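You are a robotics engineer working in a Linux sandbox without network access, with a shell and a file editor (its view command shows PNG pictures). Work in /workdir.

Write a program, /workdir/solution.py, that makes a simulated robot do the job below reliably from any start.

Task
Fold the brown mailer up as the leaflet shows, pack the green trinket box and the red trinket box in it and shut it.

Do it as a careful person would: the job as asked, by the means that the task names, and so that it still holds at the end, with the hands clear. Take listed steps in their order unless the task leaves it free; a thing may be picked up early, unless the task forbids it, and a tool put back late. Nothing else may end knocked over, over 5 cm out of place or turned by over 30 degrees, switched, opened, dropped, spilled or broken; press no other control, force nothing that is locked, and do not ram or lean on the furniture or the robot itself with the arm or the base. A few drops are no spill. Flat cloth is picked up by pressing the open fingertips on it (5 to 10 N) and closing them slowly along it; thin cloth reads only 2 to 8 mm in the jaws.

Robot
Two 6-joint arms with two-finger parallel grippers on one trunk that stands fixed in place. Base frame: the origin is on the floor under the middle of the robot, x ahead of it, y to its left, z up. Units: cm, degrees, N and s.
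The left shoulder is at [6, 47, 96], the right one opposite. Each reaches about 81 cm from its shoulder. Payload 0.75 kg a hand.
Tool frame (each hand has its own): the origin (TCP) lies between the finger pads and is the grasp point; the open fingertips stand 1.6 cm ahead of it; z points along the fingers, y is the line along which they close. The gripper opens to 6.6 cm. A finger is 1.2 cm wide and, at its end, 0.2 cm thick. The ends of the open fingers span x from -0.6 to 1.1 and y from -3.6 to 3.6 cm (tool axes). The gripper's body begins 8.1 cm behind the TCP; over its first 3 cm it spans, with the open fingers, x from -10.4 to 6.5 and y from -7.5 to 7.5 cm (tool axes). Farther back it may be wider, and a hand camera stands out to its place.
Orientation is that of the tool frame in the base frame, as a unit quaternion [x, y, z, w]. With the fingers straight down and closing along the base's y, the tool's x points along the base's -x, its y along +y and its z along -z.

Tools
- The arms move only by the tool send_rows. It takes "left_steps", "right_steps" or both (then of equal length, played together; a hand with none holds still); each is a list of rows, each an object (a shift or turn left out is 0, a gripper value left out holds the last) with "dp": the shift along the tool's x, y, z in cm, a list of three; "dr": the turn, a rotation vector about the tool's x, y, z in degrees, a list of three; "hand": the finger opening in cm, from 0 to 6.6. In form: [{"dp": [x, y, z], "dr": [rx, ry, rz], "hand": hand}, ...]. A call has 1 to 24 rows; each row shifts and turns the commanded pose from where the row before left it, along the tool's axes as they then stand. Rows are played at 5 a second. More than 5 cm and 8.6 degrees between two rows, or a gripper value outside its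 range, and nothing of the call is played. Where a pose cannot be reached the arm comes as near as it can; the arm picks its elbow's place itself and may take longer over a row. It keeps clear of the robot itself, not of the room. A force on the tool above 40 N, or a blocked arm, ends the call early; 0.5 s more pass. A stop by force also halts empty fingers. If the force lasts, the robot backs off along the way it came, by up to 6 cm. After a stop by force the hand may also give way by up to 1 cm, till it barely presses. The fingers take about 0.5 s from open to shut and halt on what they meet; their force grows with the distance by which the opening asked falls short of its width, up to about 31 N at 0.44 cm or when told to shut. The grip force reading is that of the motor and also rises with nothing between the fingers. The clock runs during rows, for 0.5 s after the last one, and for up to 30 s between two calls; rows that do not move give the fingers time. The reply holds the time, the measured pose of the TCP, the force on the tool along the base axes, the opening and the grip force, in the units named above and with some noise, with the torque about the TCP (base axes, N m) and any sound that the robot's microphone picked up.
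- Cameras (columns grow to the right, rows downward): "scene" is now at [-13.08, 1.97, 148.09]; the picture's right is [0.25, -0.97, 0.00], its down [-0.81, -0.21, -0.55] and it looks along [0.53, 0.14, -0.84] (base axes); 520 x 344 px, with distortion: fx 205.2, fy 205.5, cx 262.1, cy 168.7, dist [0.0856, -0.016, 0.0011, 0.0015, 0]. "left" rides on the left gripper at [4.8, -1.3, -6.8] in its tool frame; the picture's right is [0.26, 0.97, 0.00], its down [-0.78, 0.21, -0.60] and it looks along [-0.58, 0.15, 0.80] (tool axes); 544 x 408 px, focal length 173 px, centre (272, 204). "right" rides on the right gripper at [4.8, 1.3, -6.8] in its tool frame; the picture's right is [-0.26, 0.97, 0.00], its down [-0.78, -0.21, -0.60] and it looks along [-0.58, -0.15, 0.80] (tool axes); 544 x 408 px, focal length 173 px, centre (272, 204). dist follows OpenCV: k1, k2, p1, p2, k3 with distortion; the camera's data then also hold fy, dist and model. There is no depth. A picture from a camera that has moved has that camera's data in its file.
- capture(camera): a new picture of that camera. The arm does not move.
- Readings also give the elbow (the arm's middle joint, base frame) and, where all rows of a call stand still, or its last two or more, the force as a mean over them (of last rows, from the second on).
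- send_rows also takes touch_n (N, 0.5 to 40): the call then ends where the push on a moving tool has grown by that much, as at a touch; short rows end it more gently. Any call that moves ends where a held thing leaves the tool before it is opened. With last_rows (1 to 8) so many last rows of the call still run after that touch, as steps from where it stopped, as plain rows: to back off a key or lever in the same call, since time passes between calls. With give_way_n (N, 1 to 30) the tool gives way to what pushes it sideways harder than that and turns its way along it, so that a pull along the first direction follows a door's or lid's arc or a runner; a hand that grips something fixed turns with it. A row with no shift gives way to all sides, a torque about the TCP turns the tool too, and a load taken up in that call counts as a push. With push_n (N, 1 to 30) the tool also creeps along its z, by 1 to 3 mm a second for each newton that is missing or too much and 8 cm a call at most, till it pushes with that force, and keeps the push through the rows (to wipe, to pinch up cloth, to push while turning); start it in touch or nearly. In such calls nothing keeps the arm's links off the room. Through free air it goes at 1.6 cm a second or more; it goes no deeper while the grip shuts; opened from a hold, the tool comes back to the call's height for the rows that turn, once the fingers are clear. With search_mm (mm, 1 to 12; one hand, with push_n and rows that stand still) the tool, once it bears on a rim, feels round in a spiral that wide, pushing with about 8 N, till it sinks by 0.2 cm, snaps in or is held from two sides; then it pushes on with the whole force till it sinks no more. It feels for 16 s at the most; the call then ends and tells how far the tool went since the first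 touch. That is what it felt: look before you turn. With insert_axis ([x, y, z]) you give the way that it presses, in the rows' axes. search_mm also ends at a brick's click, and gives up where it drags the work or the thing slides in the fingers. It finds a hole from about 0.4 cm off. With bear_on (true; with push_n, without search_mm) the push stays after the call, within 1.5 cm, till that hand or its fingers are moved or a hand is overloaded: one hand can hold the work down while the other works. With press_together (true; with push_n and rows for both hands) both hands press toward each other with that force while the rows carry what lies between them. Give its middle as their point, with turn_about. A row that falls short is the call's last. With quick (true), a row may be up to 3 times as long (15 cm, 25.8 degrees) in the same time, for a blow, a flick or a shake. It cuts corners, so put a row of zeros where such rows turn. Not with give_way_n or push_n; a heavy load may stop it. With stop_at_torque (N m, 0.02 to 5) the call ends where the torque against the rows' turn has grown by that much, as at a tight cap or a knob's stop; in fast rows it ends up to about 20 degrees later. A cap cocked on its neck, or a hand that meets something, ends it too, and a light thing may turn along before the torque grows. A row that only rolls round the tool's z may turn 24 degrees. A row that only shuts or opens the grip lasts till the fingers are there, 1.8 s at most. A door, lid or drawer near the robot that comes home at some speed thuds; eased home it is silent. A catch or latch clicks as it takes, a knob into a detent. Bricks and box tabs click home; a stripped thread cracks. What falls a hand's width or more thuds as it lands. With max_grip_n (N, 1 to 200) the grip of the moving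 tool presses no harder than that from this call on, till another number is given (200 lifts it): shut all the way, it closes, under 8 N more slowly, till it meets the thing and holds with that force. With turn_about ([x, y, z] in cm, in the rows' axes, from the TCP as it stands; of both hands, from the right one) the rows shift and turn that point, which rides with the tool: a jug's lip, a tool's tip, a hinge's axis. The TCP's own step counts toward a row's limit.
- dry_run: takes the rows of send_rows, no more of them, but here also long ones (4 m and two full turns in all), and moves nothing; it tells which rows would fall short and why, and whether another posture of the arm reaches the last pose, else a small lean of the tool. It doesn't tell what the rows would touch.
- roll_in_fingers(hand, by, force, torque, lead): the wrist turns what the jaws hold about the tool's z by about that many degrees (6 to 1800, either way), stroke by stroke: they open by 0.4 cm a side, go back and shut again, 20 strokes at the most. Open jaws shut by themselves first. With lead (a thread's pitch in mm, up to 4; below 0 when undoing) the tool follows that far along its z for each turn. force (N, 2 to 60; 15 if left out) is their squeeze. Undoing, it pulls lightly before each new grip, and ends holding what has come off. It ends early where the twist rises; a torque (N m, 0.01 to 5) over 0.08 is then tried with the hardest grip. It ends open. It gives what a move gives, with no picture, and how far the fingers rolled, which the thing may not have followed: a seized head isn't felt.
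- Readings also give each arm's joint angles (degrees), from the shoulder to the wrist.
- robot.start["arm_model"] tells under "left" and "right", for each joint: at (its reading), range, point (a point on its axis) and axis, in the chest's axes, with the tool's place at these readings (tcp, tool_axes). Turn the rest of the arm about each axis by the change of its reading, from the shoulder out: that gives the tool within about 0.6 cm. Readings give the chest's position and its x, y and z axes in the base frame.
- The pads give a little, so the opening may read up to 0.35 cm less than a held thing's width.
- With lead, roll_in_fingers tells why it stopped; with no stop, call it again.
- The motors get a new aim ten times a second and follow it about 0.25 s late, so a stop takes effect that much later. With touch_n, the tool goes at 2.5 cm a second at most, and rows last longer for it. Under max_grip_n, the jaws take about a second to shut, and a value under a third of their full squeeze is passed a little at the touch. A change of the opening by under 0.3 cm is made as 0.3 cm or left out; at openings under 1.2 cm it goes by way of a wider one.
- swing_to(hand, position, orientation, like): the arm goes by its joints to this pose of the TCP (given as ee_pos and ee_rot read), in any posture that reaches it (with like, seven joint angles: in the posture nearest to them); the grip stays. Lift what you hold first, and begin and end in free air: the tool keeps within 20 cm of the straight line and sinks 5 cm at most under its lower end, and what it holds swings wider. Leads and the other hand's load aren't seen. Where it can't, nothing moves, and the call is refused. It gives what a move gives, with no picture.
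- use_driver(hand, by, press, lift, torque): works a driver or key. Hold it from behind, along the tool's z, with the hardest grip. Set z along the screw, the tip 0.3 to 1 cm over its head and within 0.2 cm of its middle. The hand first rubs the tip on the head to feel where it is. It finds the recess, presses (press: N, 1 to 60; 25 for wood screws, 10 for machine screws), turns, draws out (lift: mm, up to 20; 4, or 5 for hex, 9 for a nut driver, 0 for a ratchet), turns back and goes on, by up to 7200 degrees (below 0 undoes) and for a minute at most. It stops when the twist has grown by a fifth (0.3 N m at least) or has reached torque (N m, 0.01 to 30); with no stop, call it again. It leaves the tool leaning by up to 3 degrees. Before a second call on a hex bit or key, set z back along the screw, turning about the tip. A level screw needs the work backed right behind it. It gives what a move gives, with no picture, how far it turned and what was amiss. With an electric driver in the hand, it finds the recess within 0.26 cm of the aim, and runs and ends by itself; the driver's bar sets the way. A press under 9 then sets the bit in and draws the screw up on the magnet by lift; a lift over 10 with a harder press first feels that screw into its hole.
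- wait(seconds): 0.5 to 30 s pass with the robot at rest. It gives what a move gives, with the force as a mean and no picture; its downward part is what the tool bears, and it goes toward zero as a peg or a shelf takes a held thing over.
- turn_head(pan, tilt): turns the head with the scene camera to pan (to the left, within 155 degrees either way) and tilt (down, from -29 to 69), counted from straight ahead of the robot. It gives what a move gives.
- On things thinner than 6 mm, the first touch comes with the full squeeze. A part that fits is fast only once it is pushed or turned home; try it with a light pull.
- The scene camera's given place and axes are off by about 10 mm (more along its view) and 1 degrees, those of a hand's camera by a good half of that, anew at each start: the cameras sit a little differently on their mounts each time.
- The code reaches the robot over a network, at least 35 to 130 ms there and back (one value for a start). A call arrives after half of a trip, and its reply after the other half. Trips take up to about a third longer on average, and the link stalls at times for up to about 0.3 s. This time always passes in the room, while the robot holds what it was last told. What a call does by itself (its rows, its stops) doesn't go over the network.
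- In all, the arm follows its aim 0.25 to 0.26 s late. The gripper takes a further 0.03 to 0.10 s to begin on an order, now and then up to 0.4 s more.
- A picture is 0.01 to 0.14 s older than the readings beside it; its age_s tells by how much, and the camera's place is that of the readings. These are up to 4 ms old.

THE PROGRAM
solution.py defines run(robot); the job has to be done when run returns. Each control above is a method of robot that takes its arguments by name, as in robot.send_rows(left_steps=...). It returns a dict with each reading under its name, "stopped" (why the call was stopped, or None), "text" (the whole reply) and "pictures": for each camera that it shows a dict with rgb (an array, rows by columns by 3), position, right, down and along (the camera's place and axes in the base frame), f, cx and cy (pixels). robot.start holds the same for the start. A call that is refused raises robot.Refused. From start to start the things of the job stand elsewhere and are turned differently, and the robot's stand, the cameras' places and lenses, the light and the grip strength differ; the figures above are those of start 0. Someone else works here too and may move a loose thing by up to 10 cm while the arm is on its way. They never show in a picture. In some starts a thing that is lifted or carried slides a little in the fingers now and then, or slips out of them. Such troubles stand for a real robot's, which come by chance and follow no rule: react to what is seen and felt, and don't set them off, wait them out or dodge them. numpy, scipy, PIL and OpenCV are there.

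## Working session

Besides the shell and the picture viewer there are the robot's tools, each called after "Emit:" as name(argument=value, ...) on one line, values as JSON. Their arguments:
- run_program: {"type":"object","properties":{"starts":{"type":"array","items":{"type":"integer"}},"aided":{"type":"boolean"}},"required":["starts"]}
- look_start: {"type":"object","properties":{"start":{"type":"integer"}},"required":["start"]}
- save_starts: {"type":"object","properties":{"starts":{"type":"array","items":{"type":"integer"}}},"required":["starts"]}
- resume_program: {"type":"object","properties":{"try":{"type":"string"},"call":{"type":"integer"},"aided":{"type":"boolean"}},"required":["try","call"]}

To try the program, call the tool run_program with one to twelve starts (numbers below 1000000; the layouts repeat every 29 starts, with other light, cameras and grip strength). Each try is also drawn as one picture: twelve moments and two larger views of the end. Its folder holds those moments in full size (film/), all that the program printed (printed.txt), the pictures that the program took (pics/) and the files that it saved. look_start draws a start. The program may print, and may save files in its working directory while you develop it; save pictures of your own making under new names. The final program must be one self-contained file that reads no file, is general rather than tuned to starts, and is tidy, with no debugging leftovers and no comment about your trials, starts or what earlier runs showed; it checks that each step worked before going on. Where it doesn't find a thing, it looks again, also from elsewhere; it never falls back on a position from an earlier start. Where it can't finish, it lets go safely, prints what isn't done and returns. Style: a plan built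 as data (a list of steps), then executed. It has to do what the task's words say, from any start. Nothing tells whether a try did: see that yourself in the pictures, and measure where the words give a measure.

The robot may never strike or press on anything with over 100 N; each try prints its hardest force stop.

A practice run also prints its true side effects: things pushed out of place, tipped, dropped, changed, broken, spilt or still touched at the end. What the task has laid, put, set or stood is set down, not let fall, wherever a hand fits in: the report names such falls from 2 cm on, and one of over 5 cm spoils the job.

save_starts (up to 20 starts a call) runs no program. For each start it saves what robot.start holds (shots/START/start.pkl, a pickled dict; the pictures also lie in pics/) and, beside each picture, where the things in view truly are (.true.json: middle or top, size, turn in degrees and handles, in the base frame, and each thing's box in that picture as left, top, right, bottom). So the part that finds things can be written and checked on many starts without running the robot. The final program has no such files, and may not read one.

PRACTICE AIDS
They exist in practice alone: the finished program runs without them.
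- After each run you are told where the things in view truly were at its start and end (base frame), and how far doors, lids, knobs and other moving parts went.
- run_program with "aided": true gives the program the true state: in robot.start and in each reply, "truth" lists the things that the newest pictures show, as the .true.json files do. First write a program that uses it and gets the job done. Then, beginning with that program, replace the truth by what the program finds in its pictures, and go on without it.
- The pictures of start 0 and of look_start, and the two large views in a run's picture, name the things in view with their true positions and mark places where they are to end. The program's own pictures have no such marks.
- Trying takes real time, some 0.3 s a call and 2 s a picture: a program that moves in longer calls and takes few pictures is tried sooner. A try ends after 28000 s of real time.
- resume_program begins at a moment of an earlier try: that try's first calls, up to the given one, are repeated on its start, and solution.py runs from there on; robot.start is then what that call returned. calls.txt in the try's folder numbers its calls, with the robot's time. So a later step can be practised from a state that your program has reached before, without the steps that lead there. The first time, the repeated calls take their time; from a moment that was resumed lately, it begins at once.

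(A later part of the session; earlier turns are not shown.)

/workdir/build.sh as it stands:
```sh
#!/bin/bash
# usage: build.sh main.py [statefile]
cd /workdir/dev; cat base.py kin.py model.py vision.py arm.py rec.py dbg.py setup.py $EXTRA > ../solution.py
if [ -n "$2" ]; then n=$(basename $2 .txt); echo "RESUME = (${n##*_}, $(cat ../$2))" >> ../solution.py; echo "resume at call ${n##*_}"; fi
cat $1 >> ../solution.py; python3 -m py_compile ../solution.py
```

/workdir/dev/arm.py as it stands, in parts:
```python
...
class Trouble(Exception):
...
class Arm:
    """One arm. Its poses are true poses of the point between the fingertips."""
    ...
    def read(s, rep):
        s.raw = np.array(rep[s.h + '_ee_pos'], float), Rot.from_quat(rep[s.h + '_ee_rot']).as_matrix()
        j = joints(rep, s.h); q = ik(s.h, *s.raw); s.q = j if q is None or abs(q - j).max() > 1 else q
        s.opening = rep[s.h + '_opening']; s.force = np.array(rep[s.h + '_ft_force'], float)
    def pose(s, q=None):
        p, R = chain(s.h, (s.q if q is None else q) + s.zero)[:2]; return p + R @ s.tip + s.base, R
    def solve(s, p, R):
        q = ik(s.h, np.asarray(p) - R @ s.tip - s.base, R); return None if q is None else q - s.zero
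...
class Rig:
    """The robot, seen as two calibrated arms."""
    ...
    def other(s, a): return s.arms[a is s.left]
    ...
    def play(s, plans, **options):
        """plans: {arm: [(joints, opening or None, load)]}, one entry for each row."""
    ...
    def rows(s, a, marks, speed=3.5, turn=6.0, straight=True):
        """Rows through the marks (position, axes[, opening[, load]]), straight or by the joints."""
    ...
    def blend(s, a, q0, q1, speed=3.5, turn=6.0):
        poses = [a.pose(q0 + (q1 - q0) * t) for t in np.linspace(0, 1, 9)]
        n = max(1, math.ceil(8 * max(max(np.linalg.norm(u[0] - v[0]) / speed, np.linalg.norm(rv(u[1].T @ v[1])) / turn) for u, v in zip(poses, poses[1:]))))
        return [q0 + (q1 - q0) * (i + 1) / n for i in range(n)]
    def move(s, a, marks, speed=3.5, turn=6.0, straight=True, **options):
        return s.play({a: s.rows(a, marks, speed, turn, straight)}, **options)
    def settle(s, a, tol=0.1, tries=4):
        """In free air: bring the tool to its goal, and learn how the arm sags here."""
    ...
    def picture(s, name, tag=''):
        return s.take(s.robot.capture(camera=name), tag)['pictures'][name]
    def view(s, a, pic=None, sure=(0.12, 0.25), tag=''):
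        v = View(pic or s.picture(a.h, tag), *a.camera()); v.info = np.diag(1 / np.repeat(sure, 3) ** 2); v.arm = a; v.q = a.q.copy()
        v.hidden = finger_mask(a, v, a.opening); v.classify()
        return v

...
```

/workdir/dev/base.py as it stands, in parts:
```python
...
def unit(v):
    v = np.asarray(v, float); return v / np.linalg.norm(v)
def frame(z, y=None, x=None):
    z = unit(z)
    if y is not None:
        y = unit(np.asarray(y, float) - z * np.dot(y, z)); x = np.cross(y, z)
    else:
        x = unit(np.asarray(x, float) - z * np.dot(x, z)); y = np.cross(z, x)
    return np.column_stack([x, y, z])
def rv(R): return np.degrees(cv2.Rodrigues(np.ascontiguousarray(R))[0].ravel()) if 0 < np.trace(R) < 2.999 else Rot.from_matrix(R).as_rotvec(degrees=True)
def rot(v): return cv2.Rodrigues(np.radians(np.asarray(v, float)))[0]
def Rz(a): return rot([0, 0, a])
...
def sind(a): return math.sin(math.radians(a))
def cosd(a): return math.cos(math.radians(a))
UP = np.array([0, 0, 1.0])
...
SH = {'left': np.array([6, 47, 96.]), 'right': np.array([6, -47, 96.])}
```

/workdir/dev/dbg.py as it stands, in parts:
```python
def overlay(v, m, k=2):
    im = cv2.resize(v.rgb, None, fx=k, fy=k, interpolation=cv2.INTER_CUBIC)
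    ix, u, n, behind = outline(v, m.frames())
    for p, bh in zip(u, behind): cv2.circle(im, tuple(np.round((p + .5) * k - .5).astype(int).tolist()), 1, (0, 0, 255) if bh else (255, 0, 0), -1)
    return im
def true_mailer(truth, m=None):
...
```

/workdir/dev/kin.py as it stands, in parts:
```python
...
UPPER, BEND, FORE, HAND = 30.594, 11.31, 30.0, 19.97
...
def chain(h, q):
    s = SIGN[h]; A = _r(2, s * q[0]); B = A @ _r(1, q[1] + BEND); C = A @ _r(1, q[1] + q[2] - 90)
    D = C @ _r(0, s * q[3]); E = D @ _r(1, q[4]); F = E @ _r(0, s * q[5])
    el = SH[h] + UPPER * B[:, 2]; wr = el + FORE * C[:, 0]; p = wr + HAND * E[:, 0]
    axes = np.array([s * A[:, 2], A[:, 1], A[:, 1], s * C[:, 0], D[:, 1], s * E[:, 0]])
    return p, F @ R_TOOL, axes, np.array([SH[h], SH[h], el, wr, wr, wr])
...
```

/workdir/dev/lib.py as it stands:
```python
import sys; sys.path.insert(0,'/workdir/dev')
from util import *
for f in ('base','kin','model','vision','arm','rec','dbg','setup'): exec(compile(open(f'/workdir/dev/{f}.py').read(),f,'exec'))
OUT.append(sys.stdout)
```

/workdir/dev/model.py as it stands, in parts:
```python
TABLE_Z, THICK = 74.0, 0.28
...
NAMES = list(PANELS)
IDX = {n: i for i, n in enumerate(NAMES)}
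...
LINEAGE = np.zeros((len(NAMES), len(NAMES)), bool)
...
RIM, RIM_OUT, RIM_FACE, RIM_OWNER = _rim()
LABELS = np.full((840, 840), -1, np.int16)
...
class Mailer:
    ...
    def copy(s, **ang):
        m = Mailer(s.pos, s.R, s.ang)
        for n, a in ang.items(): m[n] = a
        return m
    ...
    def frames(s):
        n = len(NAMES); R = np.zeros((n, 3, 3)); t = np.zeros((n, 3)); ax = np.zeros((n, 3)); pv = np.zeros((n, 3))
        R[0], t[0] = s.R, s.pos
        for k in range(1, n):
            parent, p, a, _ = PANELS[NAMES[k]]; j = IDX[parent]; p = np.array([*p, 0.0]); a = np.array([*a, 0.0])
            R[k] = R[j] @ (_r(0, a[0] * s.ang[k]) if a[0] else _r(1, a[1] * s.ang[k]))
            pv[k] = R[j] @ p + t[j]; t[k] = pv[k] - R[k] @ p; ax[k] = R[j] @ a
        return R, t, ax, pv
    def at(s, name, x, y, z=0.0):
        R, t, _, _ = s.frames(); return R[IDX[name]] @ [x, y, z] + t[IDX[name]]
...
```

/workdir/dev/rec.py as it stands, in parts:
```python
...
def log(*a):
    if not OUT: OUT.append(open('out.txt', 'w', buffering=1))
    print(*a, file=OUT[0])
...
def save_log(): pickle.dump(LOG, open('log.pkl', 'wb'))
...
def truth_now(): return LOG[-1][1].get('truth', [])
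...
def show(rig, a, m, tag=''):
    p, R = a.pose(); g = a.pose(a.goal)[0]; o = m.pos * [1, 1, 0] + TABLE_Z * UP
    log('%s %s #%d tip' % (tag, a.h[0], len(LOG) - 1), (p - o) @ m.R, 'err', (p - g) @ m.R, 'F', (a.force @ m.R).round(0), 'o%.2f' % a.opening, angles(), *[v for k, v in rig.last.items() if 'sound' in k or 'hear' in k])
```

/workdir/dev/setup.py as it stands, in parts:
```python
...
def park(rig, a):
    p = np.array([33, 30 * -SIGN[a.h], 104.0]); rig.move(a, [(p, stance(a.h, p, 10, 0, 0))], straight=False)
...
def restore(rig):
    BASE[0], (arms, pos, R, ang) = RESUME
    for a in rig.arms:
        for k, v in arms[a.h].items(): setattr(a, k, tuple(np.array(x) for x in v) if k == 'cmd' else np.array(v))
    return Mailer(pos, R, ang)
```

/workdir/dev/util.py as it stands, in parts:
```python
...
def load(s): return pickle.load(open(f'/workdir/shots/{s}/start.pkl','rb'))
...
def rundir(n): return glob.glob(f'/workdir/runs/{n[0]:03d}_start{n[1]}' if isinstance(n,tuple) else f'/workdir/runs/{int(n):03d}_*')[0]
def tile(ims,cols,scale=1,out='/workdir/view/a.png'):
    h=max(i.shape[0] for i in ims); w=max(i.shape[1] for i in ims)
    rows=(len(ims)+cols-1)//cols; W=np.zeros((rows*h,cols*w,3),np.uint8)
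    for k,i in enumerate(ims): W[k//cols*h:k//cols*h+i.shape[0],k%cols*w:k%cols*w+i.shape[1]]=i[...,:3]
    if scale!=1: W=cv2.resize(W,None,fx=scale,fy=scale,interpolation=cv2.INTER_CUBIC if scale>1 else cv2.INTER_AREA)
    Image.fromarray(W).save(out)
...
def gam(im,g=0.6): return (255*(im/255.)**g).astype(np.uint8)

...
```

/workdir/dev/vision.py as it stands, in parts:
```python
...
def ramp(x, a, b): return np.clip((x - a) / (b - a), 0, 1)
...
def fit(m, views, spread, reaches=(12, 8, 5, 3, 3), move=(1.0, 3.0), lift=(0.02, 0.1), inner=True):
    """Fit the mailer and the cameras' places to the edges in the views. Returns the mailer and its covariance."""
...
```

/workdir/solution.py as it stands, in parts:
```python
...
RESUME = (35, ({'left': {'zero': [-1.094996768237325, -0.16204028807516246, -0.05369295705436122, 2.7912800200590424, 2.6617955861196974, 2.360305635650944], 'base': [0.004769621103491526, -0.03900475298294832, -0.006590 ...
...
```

View /workdir/view/a.png

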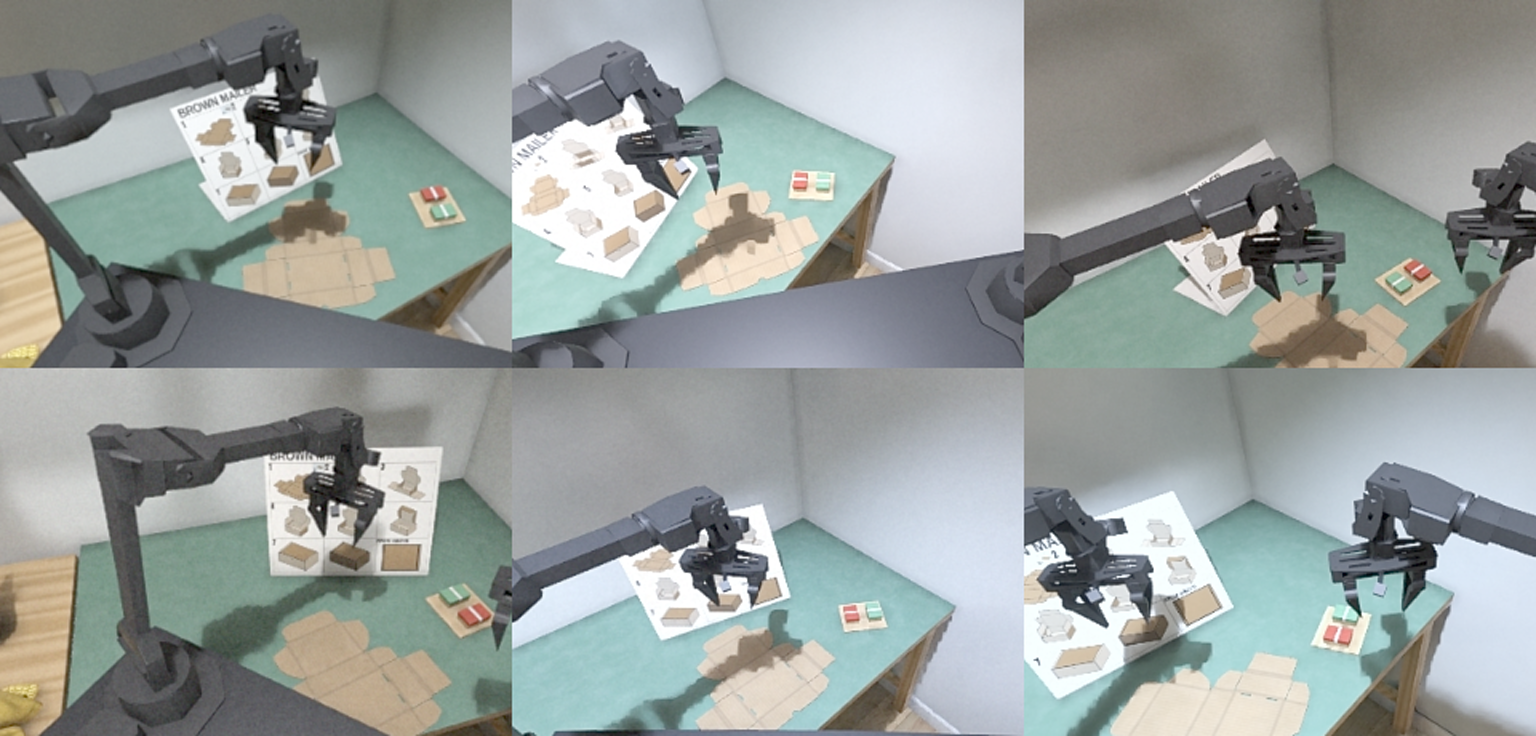

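```bash
cd /workdir; cat > dev/plan.py <<'EOF'

LIMITS = np.array([[-170, 170], [-100, 68], [10, 170], [-168, 168], [14, 122], [-168, 168]])
def _skin():
    g = np.mgrid[-20:20:0.9, -11:27:0.9].reshape(2, -1).T; k = LABELS[((g[:, 1] + 13) * 20).astype(int), ((g[:, 0] + 21) * 20).astype(int)]
    half = len(RIM) // 2
    return np.vstack([np.c_[g, 0 * k][k >= 0], RIM[:half] * [1, 1, 0]]), np.r_[k[k >= 0], RIM_OWNER[:half]]
SKIN, SKIN_OWNER = _skin()
def skin(m):
    R, t = m.frames()[:2]; return np.einsum('nij,nj->ni', R[SKIN_OWNER], SKIN) + t[SKIN_OWNER]
BODY = np.array([[0.2, 0, -9.5, 2.8, 7.6, 1.5], [-2.3, 0, -12.6, 8.5, 3.2, 3.0], [5.1, 0, -8.0, 1.7, 3.0, 1.6], [0, 0, -18, 3.3, 3.8, 7.0]])
BODY_POINTS = np.vstack([b[:3] + b[3:] * np.stack(np.meshgrid(*[np.linspace(-1, 1, int(h / 1.6) + 2) for h in b[3:]]), -1).reshape(-1, 3) for b in BODY])
def finger_points(opening, step=0.25):
    s = np.r_[np.arange(-0.1, 3, step), np.arange(3, 8.2, 2 * step)]; x = np.minimum(0.5 + 0.36 * s, 2.8)
    return np.vstack([np.c_[a * x, b * (opening / 2 + y), -s] for a in (1, -1) for b in (1, -1) for y in (0.095 * s, np.minimum(0.22 + 0.43 * s, 2.5))])
def hand_gaps(X, opening):
    """Distances of points (in the tool's axes, from between the fingertips) to the fingers and to the hand's body."""
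    x, u, s = abs(X[:, 0]), abs(X[:, 1]) - opening / 2, -X[:, 2]
    finger = np.max([0.095 * s - u, (u - 0.22 - 0.43 * s) * 0.92, u - 2.5, (x - 0.5 - 0.36 * s) * 0.94, x - 2.8, -0.1 - s, s - 8.2], 0)
    return finger, np.min([box_gap(X - b[:3], b[3:]) for b in BODY], 0)
def box_gap(X, half):
    d = abs(X) - half; return np.maximum(np.maximum(d[:, 0], d[:, 1]), d[:, 2])
def forearm(a, q):
    pt = chain(a.h, q + a.zero)[3]; return pt[2] + (pt[3] - pt[2]) * np.linspace(0, 1, 13)[:, None]

class World:
    """What the arms have to keep clear of: the mailer, and other things as boxes (centre, axes, half size)."""
    def __init__(s, m):
        s.m = m; s.things = {'platform': (np.array([0, 0, 74.0]), np.eye(3), np.array([19.0, 70, 9.5]))}
    def room(s, a, q, opening, cloud, touch=(), others=()):
        """By how much the arm is clearer than it has to be. touch: what the fingers may meet."""
        p, R = a.pose(q); fingers = p + finger_points(opening, 0.5) @ R.T; body = p + BODY_POINTS @ R.T; arm = forearm(a, q)
        gaps = [body[:, 2].min() - TABLE_Z - 1.2, fingers[:, 2].min() - TABLE_Z + (0.15 if touch else -0.5) + (2 if 'table' in touch else 0)]
        for name, (c, A, half) in s.things.items():
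            gaps += [box_gap((body - c) @ A, half).min() - 1.2, box_gap((arm - c) @ A, half).min() - 5.5]
            if name not in touch: gaps.append(box_gap((fingers - c) @ A, half).min() - 0.7)
        f, b = hand_gaps((cloud - p) @ R, opening); free = ~np.isin(SKIN_OWNER, [IDX[n] for n in touch if n in IDX])
        gaps += [b.min() - 0.9, f[free].min() - 0.4]
        for pts, limb in others:
            f, b = hand_gaps((pts - p) @ R, opening); gaps += [b.min() - 2.2, f.min() - 1.2, np.min(hand_gaps((limb - p) @ R, opening)) - 6.5]
            gaps.append(np.linalg.norm(np.vstack([pts[::3], limb])[:, None] - arm[None, 4::2], axis=2).min() - 7.5)
        return min(gaps)
def bulk(a, q, opening):
    p, R = a.pose(q); return p + np.vstack([finger_points(opening, 0.5), BODY_POINTS]) @ R.T, forearm(a, q)

class Mark:
    """A pose on a stroke, with the mailer's shape there and what the fingers may touch."""
    def __init__(s, p, R, opening, m, touch=(), load=None):
        s.p, s.R, s.opening, s.m, s.touch, s.load = p, R, opening, m, touch, np.zeros(3) if load is None else load
    def __iter__(s): return iter((s.p, s.R, s.opening, s.load))
def cloud_of(m):
    key = (m.pos.tobytes(), m.R.tobytes(), m.ang.tobytes())
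    if getattr(m, 'key', None) != key: m.key, m.cloud = key, skin(m)
    return m.cloud
def strain(q):
    """How awkward a posture is: stretched, near a joint's stop or near the wrist's dead point."""
    return (max(0, 45 - q[2]) / 20) ** 2 + (max(0, 30 - q[4]) / 14) ** 2 + (max(0, q[1] - 58) / 9) ** 2 + (max(0, abs(q[5]) - 130) / 50) ** 2 + (max(0, q[2] - 140) / 15) ** 2
def postures(a, marks):
    out = []
    for k in marks:
        q = a.solve(k.p, k.R)
        if q is None or (q < LIMITS[:, 0]).any() or (q > LIMITS[:, 1]).any() or (out and abs(q - out[-1]).max() > 100): return None
        out.append(q)
    return out
def tightness(gap): return 2.5 * max(0, 1 - gap) ** 2
def best_strokes(world, options, others=(), count=1, least=-0.25):
    """The cheapest clear strokes. options: (cost, arm, function that gives the marks or None)."""
    found = []
    for cost, a, make in sorted(options, key=lambda o: o[0]):
        bar = found[count - 1][0] if len(found) >= count else np.inf
        if cost >= bar: break
        marks = make(); qs = marks and postures(a, marks)
        if not qs: continue
        cost += max(map(strain, qs)); gap = 1.0
        for k, q in list(zip(marks, qs))[::-1]:
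            if gap < least or cost + tightness(gap) >= bar: break
            gap = min(gap, world.room(a, q, k.opening, cloud_of(k.m), k.touch, others))
        if gap >= least and cost + tightness(gap) < bar: found = sorted(found + [(cost + tightness(gap), a, marks, gap)], key=lambda o: o[0])
    return found
def attitudes(leans=(0, 12, 24, 36, 48), turn=30):
    for lean in leans:
        for az in range(0, 360 if lean else 1, 30):
            for spin in range(0, 360, turn): yield lean, rot(lean * np.array([cosd(az), sind(az), 0])) @ np.diag([-1.0, 1, -1]) @ Rz(spin)
def reach_cost(a, p, R):
    q = a.solve(p, R); return np.inf if q is None or (q < LIMITS[:, 0] - 6).any() or (q > LIMITS[:, 1] + 6).any() else 0.0

def raised(a, q, height, radius=99.0):
    """The posture with the fingertips at least that high, and the wrist no farther out than radius."""
    p, R = a.pose(q); p = p + max(0, TABLE_Z + height - p[2]) * UP; w = p - R[:, 2] * (HAND + 1.5) - SH[a.h]
    r = math.hypot(*w[:2]); p[:2] -= w[:2] / r * max(0, r - min(radius, math.sqrt(max(58.5 ** 2 - w[2] ** 2, 100))))
    up = a.solve(p, R)
    return q if up is None or abs(up - q).max() > 110 or (up < LIMITS[:, 0] - 4).any() or (up > LIMITS[:, 1] + 3).any() else up
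def route(world, a, q1, opening, others):
    """Postures that lead from the arm's goal to q1 through free air."""
    cloud = cloud_of(world.m); q0 = a.goal; wide = max(opening, a.opening); best = (-np.inf, None)
    room = lambda q: min(world.room(a, q, o, cloud, (), others) for o in {round(opening, 1), round(a.opening, 1)})
    ends = [(a.pose(q)[0], room(q)) for q in (q0, q1)]
    for h0, h1, radius in [(0, 0, 99)] + [(h, k, r) for r in (99, 40, 28) for h, k in ((10, 10), (17, 17), (26, 0), (0, 26), (26, 26), (32, 32))]:
        via = [q0, raised(a, q0, h0), raised(a, q0, h0, radius), raised(a, q1, h1, radius), raised(a, q1, h1), q1]; worst = np.inf
        for u, v in zip(via, via[1:]):
            n = int(abs((v - u) * [1, 1, 0.9, 0.4, 0.45, 0.25]).max() / 1.6)
            for t in np.arange(1, n + 1) / max(n, 1):
                q = u + (v - u) * t; p = a.pose(q)[0]
                need = min([1.5] + [g - 0.3 + 0.2 * np.linalg.norm(p - e) for e, g in ends]); worst = min(worst, room(q) - need)
                if worst < best[0]: break
        if worst > best[0]: best = worst, [v for u, v in zip(via, via[1:]) if abs(v - u).max() > 0.01]
        if worst >= 0: break
    if best[0] < -1.4: raise Trouble('no free way for the %s arm' % a.h)
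    return best[1]
def travel(rig, world, a, q1, opening):
    b = rig.other(a); rows, q0 = [], a.goal
    for q in route(world, a, q1, opening, [bulk(b, b.q, b.opening)]):
        rows += [(v, None, np.zeros(3)) for v in rig.blend(a, q0, q)]; q0 = q
    rows += [(q1, None, np.zeros(3))]; rows[len(rows) // 2] = (rows[len(rows) // 2][0], opening, np.zeros(3))
    if not rig.play({a: rows}): raise Trouble('the %s arm was stopped on its way' % a.h)
EOF
cat > dev/fold.py <<'EOF'

TOP = TABLE_Z + THICK
def lowest(R, opening):
    """The fingers' lowest point, from between the fingertips."""
    P = finger_points(opening) @ R.T; return P[P[:, 2].argmin()]
def hold_options(a, m, shapes, spots, panel='floor'):
    def make(p, R):
        p = p - lowest(R, 0)[2] * UP
        return [Mark(p + 2.5 * UP - 0.5 * R[:, 2], R, 0, shapes[0])] + [Mark(p, R, 0, s, ('floor', panel, 'table')) for s in shapes]
    for cost, x, y in spots:
        p = m.at(panel, x, y, THICK / 2)
        for lean, R in attitudes((12, 24, 36, 48), 45):
            if reach_cost(a, p, R) == 0: yield cost + (lean / 45) ** 2, a, lambda p=p, R=R: make(p, R)
def plan_pair(rig, world, options, spots, count=4):
    """A stroke for one hand and a place where the other one holds the mailer down meanwhile."""
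    best = None
    for arm in rig.arms:
        for cost, a, marks, gap in best_strokes(world, [o for o in options if o[1] is arm], count=count):
            if best and cost > best[0]: break
            some = marks[::max(1, len(marks) // 5)] + marks[-3:-1]; swept = [bulk(a, a.solve(k.p, k.R), k.opening) for k in some]
            hold = best_strokes(world, list(hold_options(rig.other(a), world.m, [k.m for k in some], spots)), [tuple(np.vstack(x) for x in zip(*swept))])
            if hold and (best is None or cost + hold[0][0] < best[0]): best = cost + hold[0][0], a, marks, hold[0][2], gap, hold[0][3]
    if best is None: raise Trouble('no room for both hands')
    log('plan', best[1].h, 'cost %.2f gaps %.2f %.2f' % (best[0], *best[4:]), 'z', best[2][1].R[:, 2] @ world.m.R, 'x', best[2][1].R[:, 0] @ world.m.R, 'hold', (best[3][1].p - world.m.pos) @ world.m.R, best[3][1].R[:, 2] @ world.m.R)
    return best[1:4]
def go_to(rig, world, a, mark, tol=0.12):
    travel(rig, world, a, a.solve(mark.p, mark.R), mark.opening); rig.settle(a, tol)
def hold_down(rig, world, a, marks, force):
    go_to(rig, world, a, marks[0], 0.2); p, R = marks[1].p, marks[1].R
    rig.move(a, [(p + 0.7 * UP, R)], speed=0.8); rig.move(a, [(p, R, None, -force * UP)], speed=0.4)
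def let_go(rig, a, marks):
    rig.move(a, [(marks[1].p + 0.2 * UP, marks[1].R), marks[0]], speed=1.0)

def hook_axes(d, forward, side, flip):
    """Tool axes for a finger whose inner face pushes along d."""
    e = np.cross(UP, d); return rot(side * d) @ rot(-forward * e) @ frame(-UP, y=d * flip)
def hook_point(R, d, opening):
    """The lowest point on the inner edge of that finger's tip, from between the fingertips."""
    y = -np.sign(R[:, 1] @ d) * opening / 2; P = np.array([[x, y, 0.1] for x in (-0.5, 0.5)]) @ R.T
    return np.r_[P.mean(0)[:2], lowest(R, opening)[2]]
def lift_options(rig, m, panel, edges, d, shapes, opening=3.6):
    """Strokes that raise a flat flap by its edge. shapes: (mailer, how far the tip reaches below the edge)."""
    def make(a, R, xy):
        off = hook_point(R, d, opening); e0 = m.at(panel, *xy); e0[2] = TABLE_Z; family = [n for n in NAMES if LINEAGE[IDX[panel], IDX[n]]] + ['table']
        marks = [Mark(e0 - 0.6 * d + 2.2 * UP - off, R, opening, m), Mark(e0 - 0.5 * d - off, R, opening, m, family + ['floor'])]
        for s, deep in shapes:
            e = s.at(panel, *xy, -THICK / 2); along = unit(e - s.at(panel, *(np.array(xy) + m.R.T[:2] @ d), -THICK / 2))
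            marks.append(Mark(e - deep * (along if along[2] > -R[2, 2] or along @ d > 0 else -R[:, 2]) - off, R, opening, s, family))
        return marks
    for a in rig.arms:
        for forward in (-8, 0, 8, 16, 26):
            for side in (0, 12, -12, 24, -24, 34, -34):
                for flip in (1, -1):
                    R = hook_axes(d, forward, side, flip)
                    for cost, *xy in edges: yield cost + ((forward - 6) / 16) ** 2 + (side / 28) ** 2, a, lambda a=a, R=R, xy=xy: make(a, R, xy)
EOF
sed -i 's/arm.py rec.py/arm.py plan.py fold.py rec.py/' build.sh; sed -i "s/'arm','rec'/'arm','plan','fold','rec'/" dev/lib.py
cat >> dev/dbg.py <<'EOF'
def leaflet_box(a, b):
    a, b = np.r_[a, TABLE_Z], np.r_[b, TABLE_Z]; x = unit(b - a); back = np.cross(UP, x); up = back * sind(30) + UP * cosd(30); n = np.cross(x, up)
    return (a + b) / 2 + up * 16 - n * 8, np.column_stack([x, up, n]), np.array([21.5, 16, 8])
def true_things(world):
    T = {t['name']: t for t in truth_now()}
    for n in ('green', 'red'):
        t = T.get(n + ' trinket box')
        if t: world.things[n] = np.array(t['centre']), Rz(t['yaw']), np.array(t['size']) / 2
def fake_rig(run, call=0):
    class Robot: start = pickle.load(open(rundir(run) + '/log.pkl', 'rb'))[call][1]
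    return Rig(Robot)
EOF
cat > dev/e8.py <<'EOF'
def run(robot):
    try:
        rig = Rig(robot); m = restore(rig); w = World(m); rig.picture('scene'); true_things(w); w.things['leaflet'] = leaflet_box((41.7, 43.3), (78, 21.7))
        D = lambda x, y, z: m.R @ np.array([x, y, z], float)
        spots = [(0.1 * (abs(x) > 0), x, y) for x in (-5, 0, 5) for y in (-3, 0, 3)]
        # front wall
        d = D(0, 1, 0); shapes = [(m.copy(F=a), deep) for a, deep in ((0, 0), (10, 0), (20, 0), (35, 0), (50, 0), (65, 0.4), (80, 0.9), (95, 1.2), (110, 1.2))]
        a, marks, hold = plan_pair(rig, w, list(lift_options(rig, m, 'F', [(0, 3, -10.97), (0, -3, -10.97), (0.3, 6, -10.97), (0.3, -6, -10.97)], d, shapes)), spots)
        b = rig.other(a)
        for x in rig.arms: park(rig, x)
        hold_down(rig, w, b, hold, 14); show(rig, b, m, 'hold')
        go_to(rig, w, a, marks[0]); R = marks[1].R
        rig.move(a, [(marks[1].p + 0.6 * UP, R)], speed=0.8); rig.settle(a); show(rig, a, m, 'near')
        rig.move(a, [(marks[1].p, R, None, -3 * UP)], speed=0.3); show(rig, a, m, 'land')
        dz = (a.pose()[0] - marks[1].p)[2] * UP; log(dz); N = 3.0
        rig.move(a, [(marks[1].p + dz, R, None, 1.0 * d - 1.0 * UP), (marks[2].p + dz, R, None, N * d - 0.5 * UP)], speed=0.2); show(rig, a, m, 'push')
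        for k in marks[3:]:
            t = k.m['F']; load = N * (d * cosd(t) - UP * sind(t)) * ramp(t, 80, 40)
            rig.move(a, [(k.p + dz, R, None, load)], speed=0.5); show(rig, a, m, 'arc%d' % t)
        rig.move(a, marks[-2:-4:-1] + [(marks[-4].p - d + 0.5 * UP, R)], speed=0.6); show(rig, a, m, 'back')
        rig.move(a, [(marks[-4].p - d + 5 * UP, R)], speed=1.5); show(rig, a, m, 'up')
        robot.wait(seconds=10); rig.view(a); show(rig, a, m, 'later')
        m['F'] = true_mailer(truth_now())['F']; let_go(rig, b, hold); park(rig, a); park(rig, b)
        # back wall
        d = D(0, -1, 0); shapes = [(m.copy(B=a), deep) for a, deep in ((0, 0), (3, 0), (6, 0), (12, 0), (20, 0), (30, 0), (40, 0), (50, 0.2), (60, 0.6), (70, 1.0), (80, 1.5), (90, 1.5))]
        a, marks, hold = plan_pair(rig, w, list(lift_options(rig, m, 'T', [(0, 0, 26.7), (0.1, -3.5, 26.7), (0.1, 3.5, 26.7)], d, shapes)), spots)
        b = rig.other(a)
        hold_down(rig, w, b, hold, 14); show(rig, b, m, 'hold')
        go_to(rig, w, a, marks[0]); R = marks[1].R
        rig.move(a, [(marks[1].p + 0.6 * UP, R)], speed=0.8); rig.settle(a); show(rig, a, m, 'near')
        rig.move(a, [(marks[1].p, R, None, -3 * UP)], speed=0.3); show(rig, a, m, 'land'); rig.view(a)
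        dz = (a.pose()[0] - marks[1].p)[2] * UP; log(dz); N = 2.0
        rig.move(a, [(marks[1].p + dz, R, None, 1.0 * d - 1.0 * UP), (marks[2].p + dz, R, None, N * d - 0.5 * UP)], speed=0.2); show(rig, a, m, 'push')
        for k in marks[3:]:
            t = k.m['B']; load = N * (d * cosd(t) - UP * sind(t)) * ramp(t, 80, 40)
            rig.move(a, [(k.p + dz, R, None, load)], speed=0.8); show(rig, a, m, 'arc%d' % t)
        rig.view(a); rig.picture('scene')
        rig.move(a, [(marks[-4].p + 6 * UP, R)], speed=1); show(rig, a, m, 'back')
    finally:
        save_log()
EOF
./build.sh e8.py runs/007_start4/state_cal_35.txt
cat > dev/t5.py <<'EOF'
exec(open('/workdir/dev/lib.py').read())
import time
rig=fake_rig(9); RESUME=(35,eval(open('/workdir/runs/007_start4/state_cal_35.txt').read())); m=restore(rig); w=World(m); w.things['leaflet'] = leaflet_box((41.7, 43.3), (78, 21.7))
D = lambda x, y, z: m.R @ np.array([x, y, z], float)
spots = [(0.1 * (abs(x) > 0), x, y) for x in (-5, 0, 5) for y in (-3, 0, 3)]
t=time.time()
d = D(0, 1, 0); shapes = [(m.copy(F=a), deep) for a, deep in ((0, 0), (10, 0), (20, 0), (35, 0), (50, 0), (65, 0.4), (80, 0.9), (95, 1.2), (110, 1.2))]
a, marks, hold = plan_pair(rig, w, list(lift_options(rig, m, 'F', [(0, 3, -10.97), (0, -3, -10.97), (0.3, 6, -10.97), (0.3, -6, -10.97)], d, shapes)), spots); print(time.time()-t)
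for k in marks: print((k.p-m.pos)@m.R)
m['F']=90
d = D(0, -1, 0); shapes = [(m.copy(B=a), deep) for a, deep in ((0, 0), (3, 0), (6, 0), (12, 0), (20, 0), (30, 0), (40, 0), (50, 0.2), (60, 0.6), (70, 1.0), (80, 1.5), (90, 1.5))]
a, marks, hold = plan_pair(rig, w, list(lift_options(rig, m, 'T', [(0, 0, 26.7), (0.1, -3.5, 26.7), (0.1, 3.5, 26.7)], d, shapes)), spots); print(time.time()-t)
print(route(w,a,a.solve(marks[0].p,marks[0].R),3.6,[]),time.time()-t)
EOF
python3 dev/t5.py
```

```text
resume at call 35
plan right cost 2.67 gaps 0.56 1.00 z [-0.4  -0.14 -0.9 ] x [-0.91 -0.    0.41] hold [-5.    3.    0.43] [ 0.29 -0.29 -0.91]
24.091313362121582
[ 5.94 -9.77  2.59]
[ 5.94 -9.67  0.39]
[ 5.94 -9.17  0.39]
[ 5.94 -9.12  1.32]
[ 5.94 -8.9   2.22]
[ 5.94 -8.29  3.47]
[ 5.94 -7.38  4.52]
[ 5.94 -6.06  4.93]
[ 5.94 -4.76  4.86]
[ 5.94 -3.63  4.65]
[ 5.94 -2.58  4.45]
plan left cost 3.15 gaps 1.00 0.07 z [ 0.21 -0.   -0.98] x [-0.98 -0.   -0.21] hold [ 5.   -0.    0.43] [-0.29  0.29 -0.91]
29.063009023666382
[array([ 21.44,  55.87,  54.75,   8.22,  60.41, -61.78])] 29.1031756401062
```

Emit:
resume_program(try="007_start4", call=35, aided=true)

```text
start 4: the program ran to its end; ended at 193 s after 69 calls; force stops 0; side effects: parcel is still touched; picture: runs/010_start4/film.png
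truly, at the start (base frame, cm): brown mailer middle [36.8, 13.6, 74.1], turned -76.0 degrees; green trinket box middle [57.3, -11.4, 75.7], turned 76.0 degrees; brown mailer inside top [37.2, 13.7, 74.3], turned -76.0 degrees; red trinket box middle [59.2, -4.3, 75.7], turned 76.0 degrees; brown mailer front wall middle [28.8, 11.6, 74.1], turned to 0.0 degrees (shut 90.0, open 0.0); brown mailer left front ear middle [26.4, 21.8, 74.1], turned to -0.0 degrees (shut 90.0, open 0.0); brown mailer left outer wall middle [34.2, 24.3, 74.1], turned to -0.0 degrees (shut 90.0, open 0.0); brown mailer left wall top middle [33.5, 27.2, 74.1], turned to 0.0 degrees (shut 90.0, open 0.0); brown mailer left inner wall middle [32.8, 30.0, 74.1], turned to 0.0 degrees (shut 90.0, open 0.0); brown mailer back wall middle [44.9, 15.6, 74.1], turned to -0.0 degrees (shut 90.0, open 0.0); brown mailer left back ear middle [42.3, 25.7, 74.1], turned to 0.0 degrees (shut 90.0, open 0.0); brown mailer right front ear middle [31.4, 1.5, 74.1], turned to -0.0 degrees (shut 90.0, open 0.0); brown mailer right outer wall middle [39.5, 2.9, 74.1], turned to -0.0 degrees (shut 90.0, open 0.0); brown mailer right wall top middle [40.2, 0.0, 74.1], turned to 0.0 degrees (shut 90.0, open 0.0); brown mailer right back ear middle [47.3, 5.4, 74.1], turned to 0.0 degrees (shut 90.0, open 0.0); brown mailer lid middle [52.8, 17.5, 74.1], turned to -0.0 degrees (shut 90.0, open 0.0)
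truly, at the end (base frame, cm): brown mailer middle [36.7, 13.6, 74.1], turned -75.0 degrees; green trinket box middle [57.3, -11.4, 75.7], turned 76.0 degrees; brown mailer inside top [37.1, 13.7, 74.3], turned -75.0 degrees; red trinket box middle [59.2, -4.3, 75.7], turned 76.0 degrees; brown mailer right front ear middle [31.4, 1.4, 74.2], turned to 0.2 degrees (shut 90.0, open 0.0); brown mailer right outer wall middle [39.5, 3.0, 74.2], turned to 0.0 degrees (shut 90.0, open 0.0); brown mailer front wall middle [28.7, 11.5, 74.2], turned to 0.0 degrees (shut 90.0, open 0.0); brown mailer right wall top middle [40.2, 0.1, 74.2], turned to -0.0 degrees (shut 90.0, open 0.0); brown mailer right inner wall middle [41.0, -2.7, 74.2], turned to -0.0 degrees (shut 90.0, open 0.0); brown mailer right back ear middle [47.2, 5.6, 74.2], turned to 0.0 degrees (shut 90.0, open 0.0); brown mailer back wall middle [44.7, 15.7, 74.2], turned to -0.0 degrees (shut 90.0, open 0.0); brown mailer left front ear middle [26.1, 21.7, 74.2], turned to 0.0 degrees (shut 90.0, open 0.0); brown mailer left outer wall middle [33.9, 24.3, 74.2], turned to 0.2 degrees (shut 90.0, open 0.0); brown mailer left wall top middle [33.2, 27.2, 74.2], turned to -0.0 degrees (shut 90.0, open 0.0); brown mailer left back ear middle [42.0, 25.8, 74.2], turned to 0.0 degrees (shut 90.0, open 0.0); brown mailer right lid wing middle [55.0, 9.0, 74.2], turned to 0.0 degrees (shut 90.0, open 0.0)
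truly, parts that move: brown mailer front wall turns from 90 (shut) to 0 (open) degrees: 0 at the start, 0 to 0 on the way, 0 at the end; brown mailer left front ear turns from 90 (shut) to 0 (open) degrees: -0 at the start, -0 to -0 on the way, 0 at the end; brown mailer left outer wall turns from 90 (shut) to 0 (open) degrees: -0 at the start, -0 to 0.2 on the way, 0.2 at the end; brown mailer left wall top turns from 90 (shut) to 0 (open) degrees: 0 at the start, 0 to 0 on the way, -0 at the end; brown mailer left inner wall turns from 90 (shut) to 0 (open) degrees: 0 at the start, 0 to 0 on the way, -0 at the end; brown mailer back wall turns from 90 (shut) to 0 (open) degrees: -0 at the start, -0 to -0 on the way, -0 at the end; brown mailer left back ear turns from 90 (shut) to 0 (open) degrees: 0 at the start, 0 to 0 on the way, 0 at the end; brown mailer right front ear turns from 90 (shut) to 0 (open) degrees: -0 at the start, -0 to 0.2 on the way, 0.2 at the end
```

```bash
cd /workdir; cat runs/010_start4/out.txt; cat >> dev/t5.py <<'EOF'
import cProfile,pstats
m['F']=0; d = D(0, 1, 0); shapes = [(m.copy(F=a), deep) for a, deep in ((0, 0), (10, 0), (20, 0), (35, 0), (50, 0), (65, 0.4), (80, 0.9), (95, 1.2), (110, 1.2))]
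cProfile.run("plan_pair(rig, w, list(lift_options(rig, m, 'F', [(0, 3, -10.97), (0, -3, -10.97), (0.3, 6, -10.97), (0.3, -6, -10.97)], d, shapes)), spots)",'/tmp/p'); pstats.Stats('/tmp/p').sort_stats('cumtime').print_stats(14)
EOF
python3 dev/t5.py | tail -20 | cut -c1-130
```

```text
plan right cost 2.67 gaps 0.56 1.00 z [-0.4  -0.14 -0.9 ] x [-0.91 -0.    0.41] hold [-5.    3.    0.43] [ 0.29 -0.29 -0.91]
hold l #8 tip [-5.41  3.35  0.54] err [-0.41  0.35 -0.03] F [ 3.  0. 21.] o0.00  | [36.8, 13.6, 74.1] -76.0 t0
near r #18 tip [ 6.   -9.71  0.84] err [ 0.07 -0.04 -0.29] F [-1.  1.  3.] o3.59  | [36.8, 13.6, 74.1] -76.0 t0
land r #19 tip [ 6.07 -9.76  0.79] err [ 0.13 -0.08  0.26] F [ 2. -4. 10.] o3.56  | [36.8, 13.6, 74.1] -76.0 t0
[0.   0.   0.26]
push r #20 tip [ 6.87 -7.54  0.78] err [ 0.93  1.63 -0.01] F [ 2. -5.  3.] o3.59  | [36.8, 13.6, 74.1] -76.0 t0
arc10 r #21 tip [ 7.13 -7.33  1.3 ] err [ 1.19  1.78 -0.42] F [-0.  0. -3.] o3.59  | [36.8, 13.6, 74.1] -76.0 t0
arc20 r #22 tip [ 7.12 -7.27  2.02] err [ 1.18  1.63 -0.6 ] F [-0. -1. -3.] o3.59  | [36.8, 13.6, 74.1] -76.0 t0
arc35 r #23 tip [ 7.25 -6.79  3.09] err [ 1.31  1.5  -0.77] F [-1.  1. -3.] o3.59  | [36.8, 13.6, 74.1] -76.0 t0
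arc50 r #24 tip [ 6.91 -6.41  4.31] err [ 0.97  0.97 -0.6 ] F [ 3. -4.  1.] o3.59  | [36.8, 13.6, 74.1] -76.0 t0
arc65 r #25 tip [ 6.31 -5.7   5.12] err [ 0.37  0.36 -0.21] F [ 4. -6.  1.] o3.59  | [36.8, 13.6, 74.1] -76.0 t0
arc80 r #26 tip [ 5.91 -4.78  5.29] err [-0.03 -0.02  0.03] F [ 4. -6.  1.] o3.59  | [36.8, 13.6, 74.1] -76.0 t0
arc95 r #27 tip [ 5.89 -3.64  5.12] err [-0.05 -0.01  0.07] F [ 4. -5.  2.] o3.59  | [36.8, 13.6, 74.1] -76.0 t0
arc110 r #28 tip [ 5.93 -2.58  4.74] err [-0.01  0.   -0.11] F [ 5. -6.  1.] o3.59  | [36.8, 13.6, 74.1] -76.0 t0
back r #29 tip [ 6.17 -7.09  5.04] err [ 0.23 -0.03 -0.53] F [-4.  3. -1.] o3.59  | [36.8, 13.6, 74.1] -76.0 t0
up r #30 tip [ 6.13 -7.02  9.47] err [ 0.2   0.04 -0.6 ] F [-1.  0. -3.] o3.59  | [36.8, 13.6, 74.1] -76.0 t0
later r #31 tip [ 6.13 -7.02  9.47] err [ 0.2   0.04 -0.6 ] F [-1.  0. -3.] o3.59  | [36.8, 13.6, 74.1] -76.0 t0
plan left cost 0.64 gaps 1.00 1.00 z [ 0.21 -0.   -0.98] x [-0.98 -0.   -0.21] hold [ 5.   -3.    0.32] [-0.15  0.15 -0.98]
hold r #41 tip [ 5.38 -3.35  0.38] err [ 0.38 -0.35 -0.08] F [-1.  0. 15.] o0.00  | [36.8, 13.6, 74.1] -76.0 t0
near l #51 tip [-3.5  25.29  0.69] err [ 0.02 -0.11 -0.11] F [-0. -1. -2.] o3.59  | [36.8, 13.6, 74.1] -76.0 t0
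land l #52 tip [-3.51 25.34  0.55] err [ 0.01 -0.06  0.35] F [-3. -4.  7.] o3.59  | [36.8, 13.6, 74.1] -76.0 t0
[0.   0.   0.35]
push l #54 tip [-3.46 24.79  0.62] err [ 0.06 -0.11  0.07] F [ 5. 11. -2.] o3.67  | [36.7, 13.6, 74.1] -76.0 t0
arc3 l #55 tip [-2.71 23.31  1.01] err [ 0.81 -1.57 -0.64] F [ 2.  3. -3.] o3.59  | [36.7, 13.6, 74.1] -75.0 t0
arc6 l #56 tip [-2.6  23.35  2.13] err [ 0.92 -1.45 -0.62] F [ 3.  5. -2.] o3.59  | [36.7, 13.6, 74.1] -75.0 t0
arc12 l #57 tip [-2.63 23.22  4.51] err [ 0.89 -1.25 -0.42] F [ 6.  7. -2.] o3.59  | [36.7, 13.6, 74.1] -75.0 t0
arc20 l #58 tip [-2.85 22.56  7.18] err [ 0.67 -1.12 -0.58] F [ 4.  6. -1.] o3.59  | [36.7, 13.6, 74.1] -75.0 t0
arc30 l #59 tip [-2.84 21.17 10.6 ] err [ 0.68 -0.98 -0.49] F [ 6.  6. -0.] o3.59  | [36.7, 13.6, 74.1] -75.0 t0
arc40 l #60 tip [-2.92 19.12 13.66] err [ 0.6  -0.95 -0.45] F [ 5.  5. -1.] o3.59  | [36.7, 13.6, 74.1] -75.0 t0
arc50 l #61 tip [-3.25 16.86 16.31] err [ 0.22 -0.63 -0.22] F [ 4.  5. -0.] o3.59  | [36.7, 13.6, 74.1] -75.0 t0
arc60 l #62 tip [-3.26 14.2  18.21] err [ 0.14 -0.3  -0.05] F [ 4.  4. -1.] o3.59  | [36.7, 13.6, 74.1] -75.0 t0
arc70 l #63 tip [-3.28 11.05 19.44] err [ 0.04 -0.14  0.  ] F [4. 5. 0.] o3.59  | [36.7, 13.6, 74.1] -75.0 t0
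arc80 l #64 tip [-3.5   7.34 20.11] err [ 0.02 -0.05  0.2 ] F [4. 4. 0.] o3.59  | [36.7, 13.6, 74.1] -75.0 t0
arc90 l #65 tip [-3.57  4.07 20.46] err [-0.05  0.08  0.23] F [4. 3. 0.] o3.59  | [36.7, 13.6, 74.1] -75.0 t0
back l #68 tip [-3.3  14.1  24.04] err [ 0.09 -0.4   0.13] F [-4. -3. -2.] o3.59  | [36.7, 13.6, 74.1] -75.0 t0
   Ordered by: cumulative time
   List reduced from 183 to 14 due to restriction <14>

   ncalls  tottime  percall  cumtime  percall filename:lineno(function)
        1    0.000    0.000   34.261   34.261 {built-in method builtins.exec}
        1    0.000    0.000   34.261   34.261 <string>:1(<module>)
        1    0.019    0.019   34.233   34.233 fold:14(plan_pair)
       20    0.219    0.011   30.822    1.541 plan:65(best_strokes)
    17384    2.570    0.000   19.120    0.001 plan:29(room)
    36178    1.533    0.000    7.767    0.000 plan:12(finger_points)
    50336    3.229    0.000    7.311    0.000 plan:15(hand_gaps)
    18650    0.601    0.000    5.157    0.000 plan:57(postures)
   207972    0.640    0.000    4.766    0.000 arm:21(solve)
    18266    0.011    0.000    4.375    0.000 fold:13(<lambda>)
    18266    0.186    0.000    4.364    0.000 fold:7(make)
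    18650    0.111    0.000    4.150    0.000 fold:3(lowest)
   207972    2.250    0.000    4.096    0.000 kin:16(ik)
```

```bash
cd /workdir; cat >> dev/dbg.py <<'EOF'
def logged_views(run, tag=None):
    """Hand-camera views of a run, rebuilt offline: (call, view, truth)."""
    out = []
    for i, (t, rep, arms) in enumerate(pickle.load(open(rundir(run) + '/log.pkl', 'rb'))):
        if 'left_ee_pos' in rep or (tag is not None and t != tag): continue
        for h, pic in rep.get('pictures', {}).items():
            if h == 'scene': continue
            a = Arm(h); a.__dict__.update(arms[h]); out.append((i, Rig.view(None, a, pic), rep.get('truth'))); out[-1][1].tag = t
    return out
EOF
cat > dev/t6.py <<'EOF'
exec(open('/workdir/dev/lib.py').read())
rig=fake_rig(9); RESUME=(35,eval(open('/workdir/runs/007_start4/state_cal_35.txt').read())); m=restore(rig)
ims=[]
for i,v,T in logged_views(10)+logged_views(9)[:1]:
    im=overlay(v,m,2); m2,C=fit(m,[v],{},(8,5,3,3),inner=False); print(i,v.arm.h,(m2.pos-m.pos)@m.R,m2.yaw-m.yaw,v.support,(v.eye-v.eye0),rv(v.axes@v.axes0.T))
    ims.append(gam(im[100:600,200:900]))
tile(ims,2)
EOF
python3 dev/t6.py
```

```text
31 right [ 0.08  0.03 -0.01] -0.3056131508472646 77.63348429335102 [-0.   0.   0.3] [-0.09 -0.14  0.  ]
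53 left [0.4  0.09 0.  ] 0.40535172393984453 41.32524125047745 [-0.    0.01 -0.12] [ 0.03  0.02 -0.01]
66 left [ 0.04 -0.1   0.  ] 0.7890980272051848 191.11472441434165 [ 0.    0.   -0.07] [-0.13 -0.06 -0.  ]
16 left [ 0.08  0.27 -0.  ] 0.11833480929483642 56.25983733407958 [-0.    0.    0.01] [-0.06  0.14 -0.01]
```

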